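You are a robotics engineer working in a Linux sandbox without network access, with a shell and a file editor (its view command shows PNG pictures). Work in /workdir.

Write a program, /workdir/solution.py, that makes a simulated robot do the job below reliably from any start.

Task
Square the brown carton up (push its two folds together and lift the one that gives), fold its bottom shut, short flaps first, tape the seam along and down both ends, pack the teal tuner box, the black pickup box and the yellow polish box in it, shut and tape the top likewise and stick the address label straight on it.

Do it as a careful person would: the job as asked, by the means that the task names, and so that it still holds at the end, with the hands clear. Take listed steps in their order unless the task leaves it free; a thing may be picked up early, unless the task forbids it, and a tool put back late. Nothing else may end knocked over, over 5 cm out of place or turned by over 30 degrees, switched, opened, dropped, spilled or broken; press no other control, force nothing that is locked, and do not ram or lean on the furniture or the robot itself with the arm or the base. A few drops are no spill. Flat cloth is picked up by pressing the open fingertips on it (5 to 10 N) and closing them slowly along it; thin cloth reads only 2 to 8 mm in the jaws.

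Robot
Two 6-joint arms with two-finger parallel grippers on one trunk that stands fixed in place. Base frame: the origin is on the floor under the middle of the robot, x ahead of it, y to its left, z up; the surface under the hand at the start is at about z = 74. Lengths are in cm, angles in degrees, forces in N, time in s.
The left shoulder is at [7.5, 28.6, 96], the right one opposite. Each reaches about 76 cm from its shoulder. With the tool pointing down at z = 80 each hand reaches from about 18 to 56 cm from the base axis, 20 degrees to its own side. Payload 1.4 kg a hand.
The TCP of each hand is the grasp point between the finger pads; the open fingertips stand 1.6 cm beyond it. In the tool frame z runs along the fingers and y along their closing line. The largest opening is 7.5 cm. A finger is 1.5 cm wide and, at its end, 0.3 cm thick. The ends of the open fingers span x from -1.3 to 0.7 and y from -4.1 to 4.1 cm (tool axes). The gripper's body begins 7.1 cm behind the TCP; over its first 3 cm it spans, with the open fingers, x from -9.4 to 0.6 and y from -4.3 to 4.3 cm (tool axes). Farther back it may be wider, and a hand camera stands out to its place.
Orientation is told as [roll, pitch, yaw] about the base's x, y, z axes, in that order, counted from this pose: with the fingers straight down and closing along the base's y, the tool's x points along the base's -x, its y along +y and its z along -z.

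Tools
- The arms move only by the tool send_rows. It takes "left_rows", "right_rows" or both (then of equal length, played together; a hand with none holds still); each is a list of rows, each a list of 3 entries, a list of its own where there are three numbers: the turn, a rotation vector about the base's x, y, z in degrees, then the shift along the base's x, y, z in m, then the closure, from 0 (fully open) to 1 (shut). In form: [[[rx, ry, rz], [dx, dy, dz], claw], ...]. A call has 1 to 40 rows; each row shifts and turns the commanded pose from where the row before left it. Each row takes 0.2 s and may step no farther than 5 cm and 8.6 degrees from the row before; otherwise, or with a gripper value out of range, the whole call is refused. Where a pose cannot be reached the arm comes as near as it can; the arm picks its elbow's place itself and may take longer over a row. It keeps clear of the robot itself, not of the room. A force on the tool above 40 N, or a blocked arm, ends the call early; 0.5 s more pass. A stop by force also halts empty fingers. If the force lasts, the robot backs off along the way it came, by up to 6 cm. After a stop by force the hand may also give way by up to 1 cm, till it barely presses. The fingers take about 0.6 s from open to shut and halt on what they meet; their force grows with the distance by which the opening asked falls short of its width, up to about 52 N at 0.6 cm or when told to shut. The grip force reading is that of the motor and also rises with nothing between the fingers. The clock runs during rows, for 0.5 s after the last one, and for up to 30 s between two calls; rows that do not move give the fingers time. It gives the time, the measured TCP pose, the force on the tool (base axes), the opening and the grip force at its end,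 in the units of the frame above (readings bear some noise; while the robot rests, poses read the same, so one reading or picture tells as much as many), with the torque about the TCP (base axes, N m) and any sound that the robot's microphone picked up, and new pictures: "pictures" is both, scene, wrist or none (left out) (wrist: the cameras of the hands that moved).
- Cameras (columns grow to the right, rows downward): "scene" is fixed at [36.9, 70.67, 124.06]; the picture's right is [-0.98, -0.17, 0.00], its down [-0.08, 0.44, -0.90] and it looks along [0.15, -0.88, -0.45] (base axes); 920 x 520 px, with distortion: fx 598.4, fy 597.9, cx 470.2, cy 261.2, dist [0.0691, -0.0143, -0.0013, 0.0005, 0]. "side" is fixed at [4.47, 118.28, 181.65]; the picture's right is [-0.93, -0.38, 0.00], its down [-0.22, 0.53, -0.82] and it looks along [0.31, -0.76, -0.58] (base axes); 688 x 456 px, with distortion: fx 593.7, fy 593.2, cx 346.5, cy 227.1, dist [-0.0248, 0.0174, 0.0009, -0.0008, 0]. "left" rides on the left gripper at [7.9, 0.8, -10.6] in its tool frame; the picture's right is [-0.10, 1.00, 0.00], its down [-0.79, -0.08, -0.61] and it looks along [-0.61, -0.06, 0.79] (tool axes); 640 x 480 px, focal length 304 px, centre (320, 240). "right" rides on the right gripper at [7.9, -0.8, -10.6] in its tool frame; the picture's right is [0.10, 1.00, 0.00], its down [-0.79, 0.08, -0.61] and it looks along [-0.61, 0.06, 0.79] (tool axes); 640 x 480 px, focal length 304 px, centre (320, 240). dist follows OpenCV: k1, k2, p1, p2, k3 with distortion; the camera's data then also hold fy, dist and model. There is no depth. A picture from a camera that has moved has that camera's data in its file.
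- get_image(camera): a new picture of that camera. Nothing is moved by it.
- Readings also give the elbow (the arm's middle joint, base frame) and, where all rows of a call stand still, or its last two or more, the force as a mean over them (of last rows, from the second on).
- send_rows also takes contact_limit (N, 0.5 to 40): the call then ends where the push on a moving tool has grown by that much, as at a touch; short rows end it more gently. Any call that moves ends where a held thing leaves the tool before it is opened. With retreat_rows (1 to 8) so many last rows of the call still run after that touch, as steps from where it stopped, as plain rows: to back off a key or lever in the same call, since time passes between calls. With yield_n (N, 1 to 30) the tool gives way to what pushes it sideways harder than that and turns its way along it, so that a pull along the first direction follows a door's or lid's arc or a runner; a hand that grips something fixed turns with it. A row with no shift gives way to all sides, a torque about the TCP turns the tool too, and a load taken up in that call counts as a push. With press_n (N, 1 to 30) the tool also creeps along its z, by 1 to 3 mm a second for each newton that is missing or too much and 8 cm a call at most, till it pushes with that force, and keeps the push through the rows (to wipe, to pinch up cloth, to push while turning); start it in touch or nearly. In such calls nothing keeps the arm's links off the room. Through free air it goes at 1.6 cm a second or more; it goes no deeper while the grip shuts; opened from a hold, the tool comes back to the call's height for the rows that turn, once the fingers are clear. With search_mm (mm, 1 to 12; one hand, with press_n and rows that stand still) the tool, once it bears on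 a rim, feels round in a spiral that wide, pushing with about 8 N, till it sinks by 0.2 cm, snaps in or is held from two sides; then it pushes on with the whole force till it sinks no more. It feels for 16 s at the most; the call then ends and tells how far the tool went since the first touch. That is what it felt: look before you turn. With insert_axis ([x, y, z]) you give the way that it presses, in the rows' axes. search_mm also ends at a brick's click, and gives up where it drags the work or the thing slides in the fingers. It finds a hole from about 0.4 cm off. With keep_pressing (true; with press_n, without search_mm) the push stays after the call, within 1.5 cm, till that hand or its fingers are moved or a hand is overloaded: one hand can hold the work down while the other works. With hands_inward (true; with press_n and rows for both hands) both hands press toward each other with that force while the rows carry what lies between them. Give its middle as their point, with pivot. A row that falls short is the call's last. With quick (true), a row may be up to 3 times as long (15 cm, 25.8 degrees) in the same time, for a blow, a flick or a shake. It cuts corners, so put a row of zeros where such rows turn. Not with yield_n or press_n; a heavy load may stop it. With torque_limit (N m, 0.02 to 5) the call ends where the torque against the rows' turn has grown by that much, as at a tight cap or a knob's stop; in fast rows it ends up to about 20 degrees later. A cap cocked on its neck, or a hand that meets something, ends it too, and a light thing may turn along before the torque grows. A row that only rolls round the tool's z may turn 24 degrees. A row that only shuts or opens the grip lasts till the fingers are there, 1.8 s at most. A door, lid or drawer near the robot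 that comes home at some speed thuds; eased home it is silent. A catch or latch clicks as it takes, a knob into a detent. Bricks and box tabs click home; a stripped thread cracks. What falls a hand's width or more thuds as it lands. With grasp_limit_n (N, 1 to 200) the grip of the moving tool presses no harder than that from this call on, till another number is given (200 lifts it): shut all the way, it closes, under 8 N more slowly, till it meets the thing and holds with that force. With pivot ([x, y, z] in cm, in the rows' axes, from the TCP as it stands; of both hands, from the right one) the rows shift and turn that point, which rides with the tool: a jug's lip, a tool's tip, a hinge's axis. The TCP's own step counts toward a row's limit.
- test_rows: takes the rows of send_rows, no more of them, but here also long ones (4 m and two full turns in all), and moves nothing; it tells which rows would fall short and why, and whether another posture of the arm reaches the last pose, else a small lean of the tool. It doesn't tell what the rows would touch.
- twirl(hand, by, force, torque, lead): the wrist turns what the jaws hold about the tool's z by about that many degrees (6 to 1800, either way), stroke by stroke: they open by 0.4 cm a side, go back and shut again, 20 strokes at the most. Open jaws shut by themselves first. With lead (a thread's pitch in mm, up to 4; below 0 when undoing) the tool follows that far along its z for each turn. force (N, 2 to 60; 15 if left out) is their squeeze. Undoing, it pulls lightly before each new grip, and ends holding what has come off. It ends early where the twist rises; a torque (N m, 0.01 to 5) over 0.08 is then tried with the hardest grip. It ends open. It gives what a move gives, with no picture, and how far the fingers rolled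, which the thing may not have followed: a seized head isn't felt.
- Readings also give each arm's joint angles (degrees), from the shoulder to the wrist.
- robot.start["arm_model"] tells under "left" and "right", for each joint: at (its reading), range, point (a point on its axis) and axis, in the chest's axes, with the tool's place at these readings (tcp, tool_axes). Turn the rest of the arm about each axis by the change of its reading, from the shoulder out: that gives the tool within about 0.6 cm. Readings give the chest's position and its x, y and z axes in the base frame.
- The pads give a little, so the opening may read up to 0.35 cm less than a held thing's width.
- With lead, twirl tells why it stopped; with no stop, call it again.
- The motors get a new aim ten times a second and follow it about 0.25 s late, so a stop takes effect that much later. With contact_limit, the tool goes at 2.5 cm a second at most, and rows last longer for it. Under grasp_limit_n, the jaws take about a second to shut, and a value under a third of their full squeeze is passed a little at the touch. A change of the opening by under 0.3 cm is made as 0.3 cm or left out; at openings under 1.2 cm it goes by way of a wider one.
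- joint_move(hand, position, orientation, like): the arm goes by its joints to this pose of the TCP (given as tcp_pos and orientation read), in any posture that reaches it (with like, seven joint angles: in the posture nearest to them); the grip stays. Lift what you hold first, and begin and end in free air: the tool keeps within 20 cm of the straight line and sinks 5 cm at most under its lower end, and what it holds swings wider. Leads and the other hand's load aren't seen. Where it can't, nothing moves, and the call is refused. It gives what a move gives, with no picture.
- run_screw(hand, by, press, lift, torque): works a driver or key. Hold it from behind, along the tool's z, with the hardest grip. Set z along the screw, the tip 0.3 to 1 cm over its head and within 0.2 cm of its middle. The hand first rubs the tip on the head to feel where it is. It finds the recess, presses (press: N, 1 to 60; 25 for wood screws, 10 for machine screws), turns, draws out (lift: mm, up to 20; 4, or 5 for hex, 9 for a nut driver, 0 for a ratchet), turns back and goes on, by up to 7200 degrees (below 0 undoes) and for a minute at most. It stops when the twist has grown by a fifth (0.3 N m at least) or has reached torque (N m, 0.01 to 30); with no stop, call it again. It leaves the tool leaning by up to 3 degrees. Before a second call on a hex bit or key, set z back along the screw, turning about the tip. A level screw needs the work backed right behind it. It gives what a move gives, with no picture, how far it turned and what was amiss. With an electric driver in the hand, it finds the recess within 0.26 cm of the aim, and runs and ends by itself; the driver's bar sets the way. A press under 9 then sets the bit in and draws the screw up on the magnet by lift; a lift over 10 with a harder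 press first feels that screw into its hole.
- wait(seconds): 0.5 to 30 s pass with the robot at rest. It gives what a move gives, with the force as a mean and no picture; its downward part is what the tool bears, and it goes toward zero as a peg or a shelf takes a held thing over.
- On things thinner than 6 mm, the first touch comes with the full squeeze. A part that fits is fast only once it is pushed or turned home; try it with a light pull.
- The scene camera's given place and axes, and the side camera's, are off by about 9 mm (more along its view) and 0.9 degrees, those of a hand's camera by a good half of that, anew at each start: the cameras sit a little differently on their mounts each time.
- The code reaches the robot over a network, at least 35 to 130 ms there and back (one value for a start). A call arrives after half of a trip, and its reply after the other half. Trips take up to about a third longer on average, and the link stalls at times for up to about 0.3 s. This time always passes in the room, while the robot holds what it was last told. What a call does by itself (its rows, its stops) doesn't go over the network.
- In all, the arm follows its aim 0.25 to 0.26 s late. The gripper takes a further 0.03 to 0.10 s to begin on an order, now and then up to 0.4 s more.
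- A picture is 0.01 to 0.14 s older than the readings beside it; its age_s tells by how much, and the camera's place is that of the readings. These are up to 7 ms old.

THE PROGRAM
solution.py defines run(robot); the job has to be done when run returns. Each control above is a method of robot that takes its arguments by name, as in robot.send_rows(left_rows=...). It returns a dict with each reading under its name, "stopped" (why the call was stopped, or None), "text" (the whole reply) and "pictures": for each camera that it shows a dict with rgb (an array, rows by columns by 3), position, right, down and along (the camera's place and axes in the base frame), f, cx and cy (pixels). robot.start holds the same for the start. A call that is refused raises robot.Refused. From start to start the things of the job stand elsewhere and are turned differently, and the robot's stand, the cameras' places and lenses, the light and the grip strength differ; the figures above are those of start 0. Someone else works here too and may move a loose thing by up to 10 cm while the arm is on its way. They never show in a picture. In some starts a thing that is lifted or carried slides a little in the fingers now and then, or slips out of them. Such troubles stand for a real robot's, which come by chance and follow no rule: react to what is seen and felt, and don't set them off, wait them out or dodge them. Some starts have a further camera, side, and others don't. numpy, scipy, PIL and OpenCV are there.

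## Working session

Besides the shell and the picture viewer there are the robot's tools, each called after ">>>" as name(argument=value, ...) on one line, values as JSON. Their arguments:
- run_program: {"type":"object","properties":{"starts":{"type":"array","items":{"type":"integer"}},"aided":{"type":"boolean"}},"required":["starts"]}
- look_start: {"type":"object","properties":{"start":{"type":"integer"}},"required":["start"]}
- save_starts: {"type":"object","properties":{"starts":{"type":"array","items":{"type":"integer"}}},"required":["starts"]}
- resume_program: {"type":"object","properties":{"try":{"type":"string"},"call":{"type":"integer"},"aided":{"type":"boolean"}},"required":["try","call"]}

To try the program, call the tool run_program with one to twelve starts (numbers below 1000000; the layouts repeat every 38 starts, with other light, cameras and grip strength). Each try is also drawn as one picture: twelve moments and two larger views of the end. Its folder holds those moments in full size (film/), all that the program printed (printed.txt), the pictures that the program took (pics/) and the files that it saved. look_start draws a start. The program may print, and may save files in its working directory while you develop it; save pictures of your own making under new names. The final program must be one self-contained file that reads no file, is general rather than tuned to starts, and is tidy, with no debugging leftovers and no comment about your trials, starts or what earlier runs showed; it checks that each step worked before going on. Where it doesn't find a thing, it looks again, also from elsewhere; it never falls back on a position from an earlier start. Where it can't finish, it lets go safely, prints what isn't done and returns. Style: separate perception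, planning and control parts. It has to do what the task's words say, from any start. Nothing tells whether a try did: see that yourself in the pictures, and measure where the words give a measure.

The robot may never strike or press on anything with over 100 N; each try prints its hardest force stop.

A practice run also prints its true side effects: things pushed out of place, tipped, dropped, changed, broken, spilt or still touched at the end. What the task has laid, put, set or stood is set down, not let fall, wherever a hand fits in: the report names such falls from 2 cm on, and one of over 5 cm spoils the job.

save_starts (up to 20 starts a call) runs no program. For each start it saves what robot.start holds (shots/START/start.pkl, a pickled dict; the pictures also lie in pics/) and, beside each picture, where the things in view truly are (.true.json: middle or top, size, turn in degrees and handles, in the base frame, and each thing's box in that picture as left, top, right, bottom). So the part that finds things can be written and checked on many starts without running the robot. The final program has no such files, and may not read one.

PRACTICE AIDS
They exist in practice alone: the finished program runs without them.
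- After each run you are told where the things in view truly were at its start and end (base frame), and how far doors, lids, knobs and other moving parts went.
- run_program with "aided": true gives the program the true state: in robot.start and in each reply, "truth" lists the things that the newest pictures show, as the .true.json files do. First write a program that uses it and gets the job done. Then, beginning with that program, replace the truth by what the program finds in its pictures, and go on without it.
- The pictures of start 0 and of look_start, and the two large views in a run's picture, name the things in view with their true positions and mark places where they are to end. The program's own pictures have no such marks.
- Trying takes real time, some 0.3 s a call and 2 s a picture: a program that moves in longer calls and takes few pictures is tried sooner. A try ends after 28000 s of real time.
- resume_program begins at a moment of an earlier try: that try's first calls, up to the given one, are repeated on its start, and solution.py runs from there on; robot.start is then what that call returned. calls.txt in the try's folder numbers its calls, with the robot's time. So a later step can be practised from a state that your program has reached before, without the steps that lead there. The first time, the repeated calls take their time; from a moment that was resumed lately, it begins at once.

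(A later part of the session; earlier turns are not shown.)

```bash
cd /workdir; ls; wc -l src/*; cat b.sh build.sh
```

```text
__pycache__
b.sh
build.sh
crop.py
cv.sh
dev.py
ed.py
exp
l.sh
last.sh
lg.sh
log.txt
lt.sh
m.sh
mock.py
mock_more.py
mont.py
pics
q.sh
runs
shots
solution.py
src
start0
tools_summary.py
   159 src/a_kin.py
    94 src/b_body.py
   183 src/c_calib.py
   101 src/c_view.py
   105 src/d_things.py
   100 src/e_fit.py
   181 src/e_things.py
   111 src/f2_asquare.py
   127 src/f2_boxes.py
   142 src/f2_clamp.py
   135 src/f2_flaps.py
   126 src/f2_gun.py
   198 src/f_plan.py
   203 src/g_ctl.py
   176 src/g_eyes.py
   164 src/h1_carton.py
    99 src/h2_folding.py
   118 src/h3_taping.py
   117 src/h4_packing.py
   119 src/h9_job.py
   112 src/x_dev.py
  2870 total
#!/bin/bash
cd /workdir; ./build.sh src/a_kin.py src/b_body.py src/c_calib.py src/c_view.py src/d_things.py src/e_fit.py src/e_things.py src/f_plan.py src/f2_*.py src/g_ctl.py src/g_eyes.py src/h[0-9]_*.py src/x_dev.py "$@"
#!/bin/bash
# build.sh files... -> solution.py
cd /workdir; cat "$@" > solution.py; python3 -m py_compile solution.py
```

```bash
cd /workdir; cat src/h1_carton.py src/h2_folding.py
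```

```text
# ---------------------------------------------------------------- control: squaring and carrying the carton

SQUARE_ENOUGH = 11


class Skill:
    def __init__(self, eyes):
        self.eyes, self.arms, self.room = eyes, eyes.arms, eyes.room

    def spread(self):
        """How far apart the points are with which the two hands work."""
        return float(np.linalg.norm(self.arms.place("left") - self.arms.place("right")))


class Squaring(Skill):
    """Opens the flat carton to a square tube."""

    def go(self, stages, stage, pace, hands=tuple(SIDE)):
        """Goes through a stage, or as far as the card lets the hands; what came of it is seen afterwards."""
        with contextlib.suppress(Halted):
            self.arms.move({hand: stages[hand][stage] for hand in hands}, pace)

    def square(self):
        """Returns the frame of the front wall, on which the tube lies."""
        for tip in TIP_HEIGHTS:
            stages, after = self.approach(tip)
            self.go(stages, "squeeze", 0.35)
            self.go(stages, "pop", 0.5)
            if 35.3 < self.spread() < 37.0:
                break
            self.give_up(stages)
        else:
            raise Trouble("its fold does not give")
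        self.go(stages, "raise", 0.9)
        self.go(stages, "leave", 2.0)
        self.go(stages, "bend", 1.0, ["right"])
        self.go(stages, "release", 1.0, ["right"])
        return after

    def true_up(self, middle):
        """Bends the tube, which lies about over a level frame, over again while it leans."""
        for tries_left in (2, 1, 0):
            shear, middle = self.eyes.tube(middle).shear, self.eyes.frame
            if shear < SQUARE_ENOUGH:
                return
            if tries_left:
                self.arms.travel("left", REST["left"])
                stages = plan_bending(self.room, middle, shear, self.arms.posture("left"))
                self.arms.travel("right", stages["again"][0])
                for stage in ("again", "bend", "release"):
                    self.go({"right": stages}, stage, 1.0, ["right"])
                middle = under_middle(middle, -shear)
        raise Trouble("it does not stay square")

    def approach(self, tip):
        """Brings the fingertips to both folds; a carton that lies where the hands have no room is first dragged away from there."""
        arms, eyes = self.arms, self.eyes
        for attempt in range(7):
            found = eyes.places[CARTON]
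            stages, flat, after = plan_squaring(self.room, found, tip, attempt < 4)
            misplaced = found.gap(flat)[0] > 0.5
            if misplaced:
                stages = plan_drag(self.room, found, flat)
            for hand in SIDE:
                arms.travel(hand, stages[hand]["above"][0])
            if not eyes.stays(CARTON, *SIDE):
                continue
            if not misplaced:
                self.go(stages, "beside", 1.2)
                arms.settle(*SIDE, within=0.1)
                return stages, after
            for stage, pace in (("near", 1.5), ("drag", 0.6), ("off", 1.5)):
                self.go(stages, stage, pace)
            eyes.note(CARTON, flat)
            eyes.locate(CARTON, [arms.look(hand) for hand in SIDE])
        raise Trouble("it does not stay in its place")

    def give_up(self, stages):
        """Lowers a fold that has not given, or lets go of one that has slipped, and lifts both hands off."""
        arms, held = self.arms, stages["right"]["squeeze"][-1]
        if self.spread() > 37.0:
            arms.move({"right": [held.changed(push=held.push / 2), stages["right"]["squeeze"][0]]}, 0.8)
        for hand in SIDE:
            arms.relax(hand)
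        arms.move({hand: arms.aim[hand].away(Z * 6) for hand in SIDE}, 1.2)


class Carrying(Skill):
    """Moves the opened carton, by a flap or pressed between both hands."""

    def clamp(self, aims):
        """Takes both hands through their aims at the end walls, as long as they hold the carton between them."""
        arms = self.arms

        def go(part, pace):
            arms.move({hand: aims[hand][part] for hand in SIDE}, pace)

        for hand in SIDE:
            arms.travel(hand, aims[hand][0])
        go(1, 1.2)
        arms.settle(*SIDE)
        go(slice(2, 4), 0.4)
        for k in range(4, len(aims["left"]) - 2, 2):
            if abs(self.spread() - 2 * END_FACE) < 1.8:
                go(slice(k, min(k + 2, len(aims["left"]) - 2)), 1.0)
        arms.move({hand: [aim.away(-unit(aim.push) * out) for out in (0, 2.5)] for hand, aim in arms.aim.items()}, 0.7)

    def stand_up(self, goal):
        """Sets the lying tube on its top end, as near to a level frame as can be."""
        arms, eyes = self.arms, self.eyes
        hand, stages, carton = plan_standing_up(self.room, eyes.carton, goal)
        arms.travel(OTHER[hand], REST[OTHER[hand]])
        arms.travel(hand, stages["near"][0])
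        arms.move({hand: stages["about"]}, 1.2)
        arms.settle(hand)
        arms.move({hand: stages["hook"][0]}, 0.5, rest=2, grasp_limit_n=FULL_GRIP)
        arms.move({hand: stages["hook"][1:]}, 1.0)
        arms.grip(hand, 0.0)
        self.set_down(hand, stages, carton)

    def set_down(self, hand, stages, carton):
        """Carries the carton by the flap that a hand holds, lets it down and looks at it."""
        arms = self.arms
        arms.move({hand: stages["carry"]}, 1.2)
        arms.settle(hand)
        arms.move({hand: stages["down"]}, 0.7)
        arms.grip(hand, stages["off"][0].gap)
        arms.move({hand: stages["off"]}, 1.5)
        self.eyes.expect(carton)
        self.eyes.standing(UPRIGHT)

    def shift(self, goal):
        """Brings the standing carton to a level frame, hanging from one of its upper flaps."""
        arms, eyes = self.arms, self.eyes
        for _ in range(4):
            shift, spin = eyes.carton.ground.gap(goal)
            if shift < 1.0 and spin < 3:
                return
            hand, stages, carton = plan_shift(self.room, eyes.carton, goal)
            arms.travel(OTHER[hand], REST[OTHER[hand]])
            arms.travel(hand, stages["near"][0])
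            arms.move({hand: stages["about"]}, 1.2)
            arms.settle(hand)
            arms.grip(hand, 0.0, grasp_limit_n=FULL_GRIP)
            self.set_down(hand, stages, carton)

    def lift_to(self, goal, *states):
        """Brings the carton, its upper flaps folded in, back to a level frame if it has been pushed off it."""
        shift, spin = self.eyes.carton.ground.gap(goal)
        if shift > 2.5 or spin > 5:
            aims, carton = plan_lift(self.room, self.eyes.carton, goal)
            self.clamp(aims)
            self.eyes.expect(carton)
            self.eyes.standing(*states)

    def turn_over(self, goal):
        """Turns the carton from its open top on to its shut bottom, at a level frame."""
        aims, carton = plan_turning_over(self.room, self.eyes.carton, goal)
        self.clamp(aims)
        self.eyes.expect(carton)
        if self.eyes.inspect(TURNING_FORMS, carton.ground).below != SHUT_HEIGHT:
            raise Trouble("it has not turned over")


# ---------------------------------------------------------------- control: folding the flaps

FULL_GRIP = 200.0
BENT = 22


class Folding(Skill):
    """Folds the four flaps of the carton's upper end in and holds them down."""

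    def fold(self):
        """Goes on from the state in which the flaps were last seen, till the long ones lie half shut over the short ones."""
        near, far = self.eyes.flaps[1]
        if far < BENT:
            if self.eyes.carton.shear > NEARLY_SQUARE:
                self.square_by_flaps()
            self.span()
        if min(near, far) < BENT:
            self.near_flap(self.far_flap())
        self.eyes.standing(HALF_SHUT, FAR_BENT, SHORT_BENT)
        if self.eyes.flaps[1].min() < BENT:
            raise Trouble("the long flaps do not stay bent")

    def short_flaps(self):
        """Folds them in, one with each hand. Returns the aims of both."""
        arms = self.arms
        left, right = plan_short_flaps(self.room, self.eyes.carton)
        arms.travel("left", left[0])
        arms.travel("right", right[0])
        arms.move({"left": left[1], "right": right[1]})
        arms.settle(*SIDE)
        arms.move({"left": left[2:], "right": right[2:]}, 1.0)
        return left, right

    def square_by_flaps(self):
        """Folds the short flaps in once, which takes the shear out of the carton."""
        self.arms.move({hand: [aim.away(0) for aim in aims[7:3:-1]] + [aims[4].away(Z * 5)] for hand, aims in zip(SIDE, self.short_flaps())}, 1.2)
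        self.eyes.standing(SHORT_BENT)

    def span(self):
        """Folds the short flaps in, and leaves the open left hand holding them with a fingertip on each."""
        arms, carton = self.arms, self.eyes.carton
        left, right = self.short_flaps()
        arms.move({"left": [left[5].away(0), left[4].away(0), left[3].away(Z), span_aim(carton, 28, 0)]}, 1.2)
        arms.settle("left")
        arms.move({"left": [span_aim(carton, *station) for station in ((45, 0.2), (60, 0.5), (76, 0.9), (93, 1.0))]}, 1.0)
        seam = carton.pose.R[:, 0]
        arms.move({"left": arms.aim["left"].changed(push=-Z * 6, point=vec(0.7, 0, 1.6)),
                   "right": [right[7].away(shift) for shift in (0, Z * 2 - seam * 2, Z * 9 - seam * 6)]}, 1.5)

    def far_flap(self):
        """Bends the far long flap over the short ones; the right hand keeps hold of it. Returns that hand's aims."""
        arms, start = self.arms, self.eyes.flaps[1, 1] * (self.eyes.flaps[1, 1] >= BENT)
        carton = self.eyes.carton if start else self.eyes.standing((90, 0), hands=["right"])
        far = plan_far_flap(self.room, carton, start, arms.posture("left"))
        arms.travel("right", far[0])
        arms.move({"right": far[1]}, 1.2)
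        arms.settle("right")
        arms.grip("right", 0.0, grasp_limit_n=FULL_GRIP)
        if arms.gap("right") < CARD / 3:
            raise Trouble("the hand does not get hold of the far flap")
        arms.move({"right": far[3:5]}, 1.0)
        if np.linalg.norm(arms.miss("right")) > 2.0:
            raise Trouble("the far flap is caught")
        arms.move({"right": far[5]}, 1.0)
        if not start:
            arms.withdraw("left", 12)
        return far

    def near_flap(self, far):
        """Bends the near long flap down while the right hand braces the carton by the far one, and then the far one too."""
        arms, carton = self.arms, self.eyes.standing(FAR_BENT, hands=["left"])
        near = plan_near_flap(self.room, carton, far[5:])
        arms.travel("left", near[0])
        arms.move({"left": near[1]}, 1.2)
        arms.settle("left")
        against = [far[5].changed(push=far[5].push - aim.push * vec(0.9, 0.9, 0)) for aim in near[2:]]
        arms.move({"left": near[2:], "right": against}, 0.8)
        pin = near[-1].closed_on_point(1.0).changed(push=-Z * 11)
        arms.move({"left": pin}, 0.8)
        arms.move({"right": far[6:]}, 0.8, rest=15)
        arms.move({"right": [aim.away(0) for aim in (far[8], far[7], far[4].changed(gap=3.5))]}, 1.0)
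        arms.withdraw("right", 5)
        arms.move({"left": [near[-1]] + [aim.away(0) for aim in near[7:4:-1]] + [near[5].away(Z * 4 + carton.pose.R[:, 1] * 2)]}, 1.2)

    def hold_down(self):
        """Leaves the right hand pressing on the seam; returns its aims for moving beside it."""
        arms = self.arms
        hold, aside = plan_hold(self.room, self.eyes.carton, self.eyes.flaps[1, 1])
        arms.travel("left", REST["left"])
        arms.travel("right", hold[0])
        arms.settle("right")
        arms.move({"right": hold[1:]}, 0.8)
        before = self.eyes.carton.pose
        shift, spin = before.gap(self.eyes.standing(SHUT, hands=["left"]).pose)
        if np.linalg.norm(arms.miss("right")) > 1.6 or self.eyes.flaps[1].min() < 65 or shift > 1.5 or spin > 6:
            raise Trouble("the flaps do not go down")
        return aside
```

```bash
cd /workdir; cat src/h3_taping.py src/h4_packing.py src/h9_job.py
```

```text
# ---------------------------------------------------------------- control: the tape gun

HANDLE_GAP = (1.4, 2.6)
BRACING = 0.65


class Taping(Skill):
    """Works the tape gun with the left hand."""

    held = TAPING_GRASP

    def grasp(self, over, around):
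        """Shuts the jaws on the handle, unless the gun no longer lies where it did. Returns whether they hold it."""
        arms = self.arms
        arms.travel("left", over)
        if not self.eyes.stays(GUN, "left"):
            return False
        arms.move({"left": around}, 1.5)
        arms.settle("left")
        arms.grip("left", 0.0, grasp_limit_n=FULL_GRIP)
        if not self.holds():
            self.let_go(around, over)
        return self.holds()

    def holds(self):
        return HANDLE_GAP[0] < self.arms.gap("left") < HANDLE_GAP[1]

    def let_go(self, around, over):
        self.arms.move({"left": around}, rest=2)
        self.arms.move({"left": over}, 1.5)

    def swing(self, goals):
        """Drags the lying gun to one of some poses. Returns whether it did."""
        aims, goal = plan_swing(self.room, self.eyes.places[GUN], goals, self.arms.posture("right"))
        if not self.grasp(*aims[:2]):
            return False
        self.arms.move({"left": aims[3:-2]}, 1.5)
        self.let_go(*aims[-2:])
        self.eyes.note(GUN, goal)
        self.eyes.refresh(GUN, "left")
        return True

    def pick_up(self):
        """Turns the gun on the table till it can be taken as taping needs it, and lifts it."""
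        arms, eyes = self.arms, self.eyes
        for _ in range(9):
            parks = plan_parks(self.room, eyes.table)
            try:
                if taking_ease(self.room, eyes.places[GUN]) < min(0.8, taking_ease(self.room, parks[0]) - 0.7):
                    self.swing(parks)
                elif self.grasp(*taking_aims(eyes.places[GUN])):
                    self.carry(TAPING_GRASP)
                    arms.move({"left": arms.aim["left"].away(Z * 7)}, 1.2)
                    if self.holds():
                        return self.room.blocks.pop(GUN)
                    self.find_again()
            except Halted:
                self.find_again()
        raise Trouble("the hand does not get hold of the tape gun")

    def carry(self, grasp):
        self.held, self.arms.load["left"], self.arms.weight["left"] = grasp, gun_load(grasp), (GUN_WEIGHT, grasp.inv()(GUN_MIDDLE))

    def find_again(self):
        self.arms.come_off("left")
        self.eyes.refresh(GUN, "left")

    def lay_down(self):
        arms, parks = self.arms, plan_parks(self.room, self.eyes.table)
        over, around = taking_aims(parks[0], self.held)
        arms.travel("left", over.changed(gap=0.0))
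        arms.settle("left")
        arms.move({"left": around.changed(gap=0.0, push=-Z * 3)}, 0.8)
        arms.unload("left")
        self.let_go(around, over)
        self.eyes.note(GUN, parks[0])
        self.eyes.refresh(GUN, "left")

    def stroke(self, aims, strict=True):
        """Takes the roller through some aims; the right hand, which holds the carton, pushes against it."""
        arms = self.arms
        braces = [arms.aim["right"].changed(push=-Z * HOLD_FORCE - aim.push * vec(BRACING, BRACING, 0)) for aim in aims]
        arms.move({"left": aims, "right": braces}, 0.7)
        if strict and np.linalg.norm(arms.miss("left")) > 2.8:
            raise Trouble("the roller has left its track")

    def tape(self, aside):
        """Tapes the seam while the right hand holds the flaps down; aside are its aims for making way."""
        arms, carton = self.arms, self.eyes.carton
        arms.travel("left", taping_strokes(carton)["near"][0])
        self.carry(self.eyes.grasp_on(GUN, "left", TAPING_GRASP))
        strokes = taping_strokes(carton, self.held)
        if min(aim.margin("left") for aims in strokes.values() for aim in aims) < 0:
            raise Trouble("the tape gun has slid too far in the hand")
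        arms.move({"left": strokes["near"]}, 1.0)
        arms.settle("left")
        for name in ("start", "up", "over"):
            self.stroke(strokes[name])
        arms.settle("left", within=0.25)
        for name in ("land", "on"):
            self.stroke(strokes[name])
        arms.move({"right": aside}, 1.0)
        for name in ("along", "beyond"):
            self.stroke(strokes[name])
        arms.settle("left", within=0.25)
        for name in ("meet", "down"):
            self.stroke(strokes[name])
        self.cut(strokes)
        arms.move({"right": aside[-2]}, 1.5)

    def cut(self, strokes):
        """Tips the blade on to the tape till it is heard to part."""
        for name in ("cut", "cut again", "cut again"):
            self.stroke(strokes[name], strict=False)
            if [sound for sound in self.arms.sounds if sound in ("rip", "snap")][-1:] != ["rip"]:
                return


# ---------------------------------------------------------------- control: the boxes and the label

BOX_GRIP = 25.0


class Packing(Skill):
    """Puts the boxes into the carton with the right hand."""

    def pack(self, name):
        """Takes a box from the table into the carton, unless it is there."""
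        for _ in range(7):
            if name not in self.eyes.places:
                return
            place = self.eyes.places[name]
            grasp, pick, berth = plan_packing(self.room, self.eyes.carton, name, place, self.arms.posture("left"))
            try:
                if self.pick_up(name, grasp, pick):
                    self.put_in(name, berth)
            except Halted:
                self.recover(name, place, pick)
        raise Trouble(f"the hand does not get the {name} into the carton")

    def holds(self, name):
        return abs(self.arms.gap("right") - BOXES[name][1]) < 0.6

    def pick_up(self, name, grasp, aims):
        arms = self.arms
        arms.travel("right", aims[0])
        if not self.eyes.stays(name, "right"):
            return False
        arms.move({"right": aims[1]}, 1.2)
        arms.settle("right")
        arms.grip("right", 0.0, grasp_limit_n=BOX_GRIP)
        if not self.holds(name):
            self.let_go(aims)
            return False
        self.eyes.forget(name)
        arms.load["right"] = placed(box_balls(BOXES[name]), grasp.inv())
        arms.move({"right": aims[2].changed(gap=0.0)}, 1.5)
        return True

    def let_go(self, pick):
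        self.arms.unload("right")
        self.arms.move({"right": pick[1]}, rest=2)
        self.arms.move({"right": pick[0]}, 1.5)

    def put_in(self, name, aims):
        arms, down = self.arms, [aim.changed(gap=0.0) for aim in aims[:5]]
        arms.travel("right", down[0])
        arms.move({"right": down[1:4]}, 1.5)
        arms.settle("right")
        arms.move({"right": down[4].changed(push=-Z * 3)}, 0.5)
        if not self.holds(name) or arms.miss("right")[2] > 2.0:
            raise Halted(f"the {name} has not gone down to its place")
        arms.grip("right", aims[5].gap + 0.2)
        arms.unload("right")
        arms.move({"right": aims[5:]}, 1.5)

    def recover(self, name, place, pick):
        """After a mishap, sets a box that is still held back in its place, and looks for one that is not in the carton."""
        arms, eyes = self.arms, self.eyes
        over_carton = eyes.carton.hull(40).distances(arms.pose("right").p) < -1.5
        arms.come_off("right")
        if arms.load["right"] is not None:
            arms.travel("right", pick[2].changed(gap=0.0))
            arms.move({"right": pick[1].changed(gap=0.0)}, 1.0)
            self.let_go(pick)
            over_carton = False
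        if not over_carton:
            eyes.note(name, place)
            eyes.refresh(name, "right")
        eyes.standing(UPRIGHT)


class Labelling(Skill):
    """Peels the label off its feeder with the right hand and sticks it on the carton with both."""

    def peel(self):
        arms, eyes = self.arms, self.eyes
        for _ in range(4):
            style, aims, spot = plan_label(self.room, eyes.carton, eyes.places[LABEL], arms.posture("left"))
            arms.travel("right", aims[0])
            if not eyes.stays(LABEL, "right"):
                continue
            arms.settle("right")
            arms.move({"right": aims[1]}, 0.8)
            arms.settle("right")
            arms.grip("right", 0.0, grasp_limit_n=FULL_GRIP)
            arms.move({"right": aims[2]}, 0.5)
            arms.move({"right": aims[3]}, 0.8)
            arms.load["right"] = placed(LABEL_BALLS, label_grasp(20, *style).inv())
            return style, spot
        raise Trouble("the hand does not get hold of it")

    def lay(self, style, spot):
        arms = self.arms
        lay, dabs = plan_laying(self.room, self.eyes.carton, spot, style)
        arms.travel("right", lay[0])
        arms.settle("right")
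        arms.load["right"] = None
        arms.move({"right": lay[1:4]}, 0.8)
        arms.travel("left", dabs[0].away(Z * 2))
        arms.settle("left")
        arms.move({"left": dabs[:5]}, 0.8)
        arms.move({"right": lay[4]}, rest=2)
        arms.move({"right": lay[5]}, 0.6)
        arms.move({"right": lay[6], "left": dabs[5]}, 1.5)
        arms.travel("right", REST["right"])

    def press(self, spot):
        arms = self.arms
        dabs = self.room.choose("left", dab_options(spot, sum(DAB_ROWS, [])), arms.posture("right"), ignore=[CARTON])
        arms.travel("left", dabs[0].away(Z))
        arms.settle("left")
        arms.move({"left": dabs + [dabs[-1].away(Z * 4)]}, 0.8)


# ---------------------------------------------------------------- the job

class Job:
    def __init__(self, robot):
        self.eyes = Eyes(Arms(robot, Room()))
        self.arms, self.room = self.eyes.arms, self.eyes.room
        self.squaring, self.carrying, self.folding = Squaring(self.eyes), Carrying(self.eyes), Folding(self.eyes)
        self.taping, self.packing, self.labelling = Taping(self.eyes), Packing(self.eyes), Labelling(self.eyes)
        self.bench = self.gun_home = None

    def do(self, step, tries=3):
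        """Does a step; after a mishap the hands let go, and it is begun again from what is seen then."""
        for attempt in range(tries):
            try:
                return step(again=attempt > 0)
            except Trouble:
                self.let_go()
                if attempt == tries - 1:
                    raise

    def let_go(self):
        """Takes the hands clear of the work, and lays the tape gun down."""
        arms = self.arms
        for hand in SIDE:
            arms.come_off(hand)
        for hand in ("right", "left") * 2:
            try:
                if hand == "left" and arms.load[hand] is not None:
                    self.taping.lay_down()
                if arms.aim[hand].pose.gap(REST[hand].pose)[0] > 1:
                    arms.travel(hand, REST[hand])
            except Trouble:
                arms.come_off(hand)

    def look_round(self, again):
        self.eyes.survey()
        self.bench, self.gun_home = plan_work_place(self.room, self.eyes.table), self.eyes.places[GUN]

    def square_up(self, again):
        self.squaring.true_up(self.squaring.square())

    def stand_up(self, again):
        eyes = self.eyes
        if again:
            eyes.inspect(standing_forms(OPEN_HEIGHT, UPRIGHT) + LYING_FORMS, eyes.frame.toward(self.bench, 0.5))
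        if not eyes.carton.stands:
            self.carrying.stand_up(self.bench)
        self.carrying.shift(self.bench)

    def fold(self, again):
        if again:
            self.eyes.standing(*FLAP_STATES)
        self.folding.fold()

    def tape(self, again):
        if again:
            self.eyes.standing(HALF_SHUT, SHUT)
            self.carrying.lift_to(self.bench, HALF_SHUT, SHUT)
            if GUN not in self.room.blocks:
                self.eyes.note(GUN, self.eyes.seek(GUN))
        aside = self.folding.hold_down()
        self.taping.pick_up()
        self.taping.tape(aside)
        self.taping.lay_down()
        if not self.eyes.tape().all():
            raise Trouble("the tape does not lie along the whole seam and down both ends")

    def turn_over(self, again):
        if again:
            self.eyes.inspect(TURNING_FORMS, self.bench)
        if self.eyes.carton.below == OPEN_HEIGHT:
            self.carrying.turn_over(self.bench)
        self.carrying.shift(self.bench)

    def pack(self, again):
        if again:
            self.eyes.standing(UPRIGHT)
        self.arms.travel("left", REST["left"])
        for name in BOXES:
            self.packing.pack(name)
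        self.eyes.standing(UPRIGHT)
        self.carrying.lift_to(self.bench, UPRIGHT)

    def label(self, again):
        eyes, labelling = self.eyes, self.labelling
        spot = None
        if again:
            eyes.standing(SHUT)
            spot = eyes.label()
        if spot is None:
            self.arms.travel("left", REST["left"])
            style, spot = labelling.peel()
            labelling.lay(style, spot)
        labelling.press(spot)
        spot = eyes.label()
        if spot is None or abs(wrap(spot.yaw - eyes.carton.pose.yaw, 180)) > 8:
            raise Trouble("the label does not lie straight on the carton")

    def tidy_up(self, again):
        self.taping.swing([self.gun_home])
        for hand in SIDE:
            self.arms.travel(hand, REST[hand])


def run(robot):
    job = Job(robot)
    steps = [("finding the things", job.look_round), ("squaring the carton up", job.square_up), ("standing it on end", job.stand_up),
             ("folding its bottom", job.fold), ("taping its bottom", job.tape), ("turning it over", job.turn_over),
             ("packing the boxes", job.pack), ("folding its top", job.fold), ("taping its top", job.tape),
             ("sticking the label on", job.label), ("putting the tape gun back", job.tidy_up)]
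    for k, (name, step) in enumerate(steps):
        try:
            job.do(step)
        except Trouble as trouble:
            print(f"Stopped while {name}: {trouble}. Not done: {', '.join(name for name, _ in steps[k:])}.")
            return
    print("The carton is packed, taped and labelled.")
```

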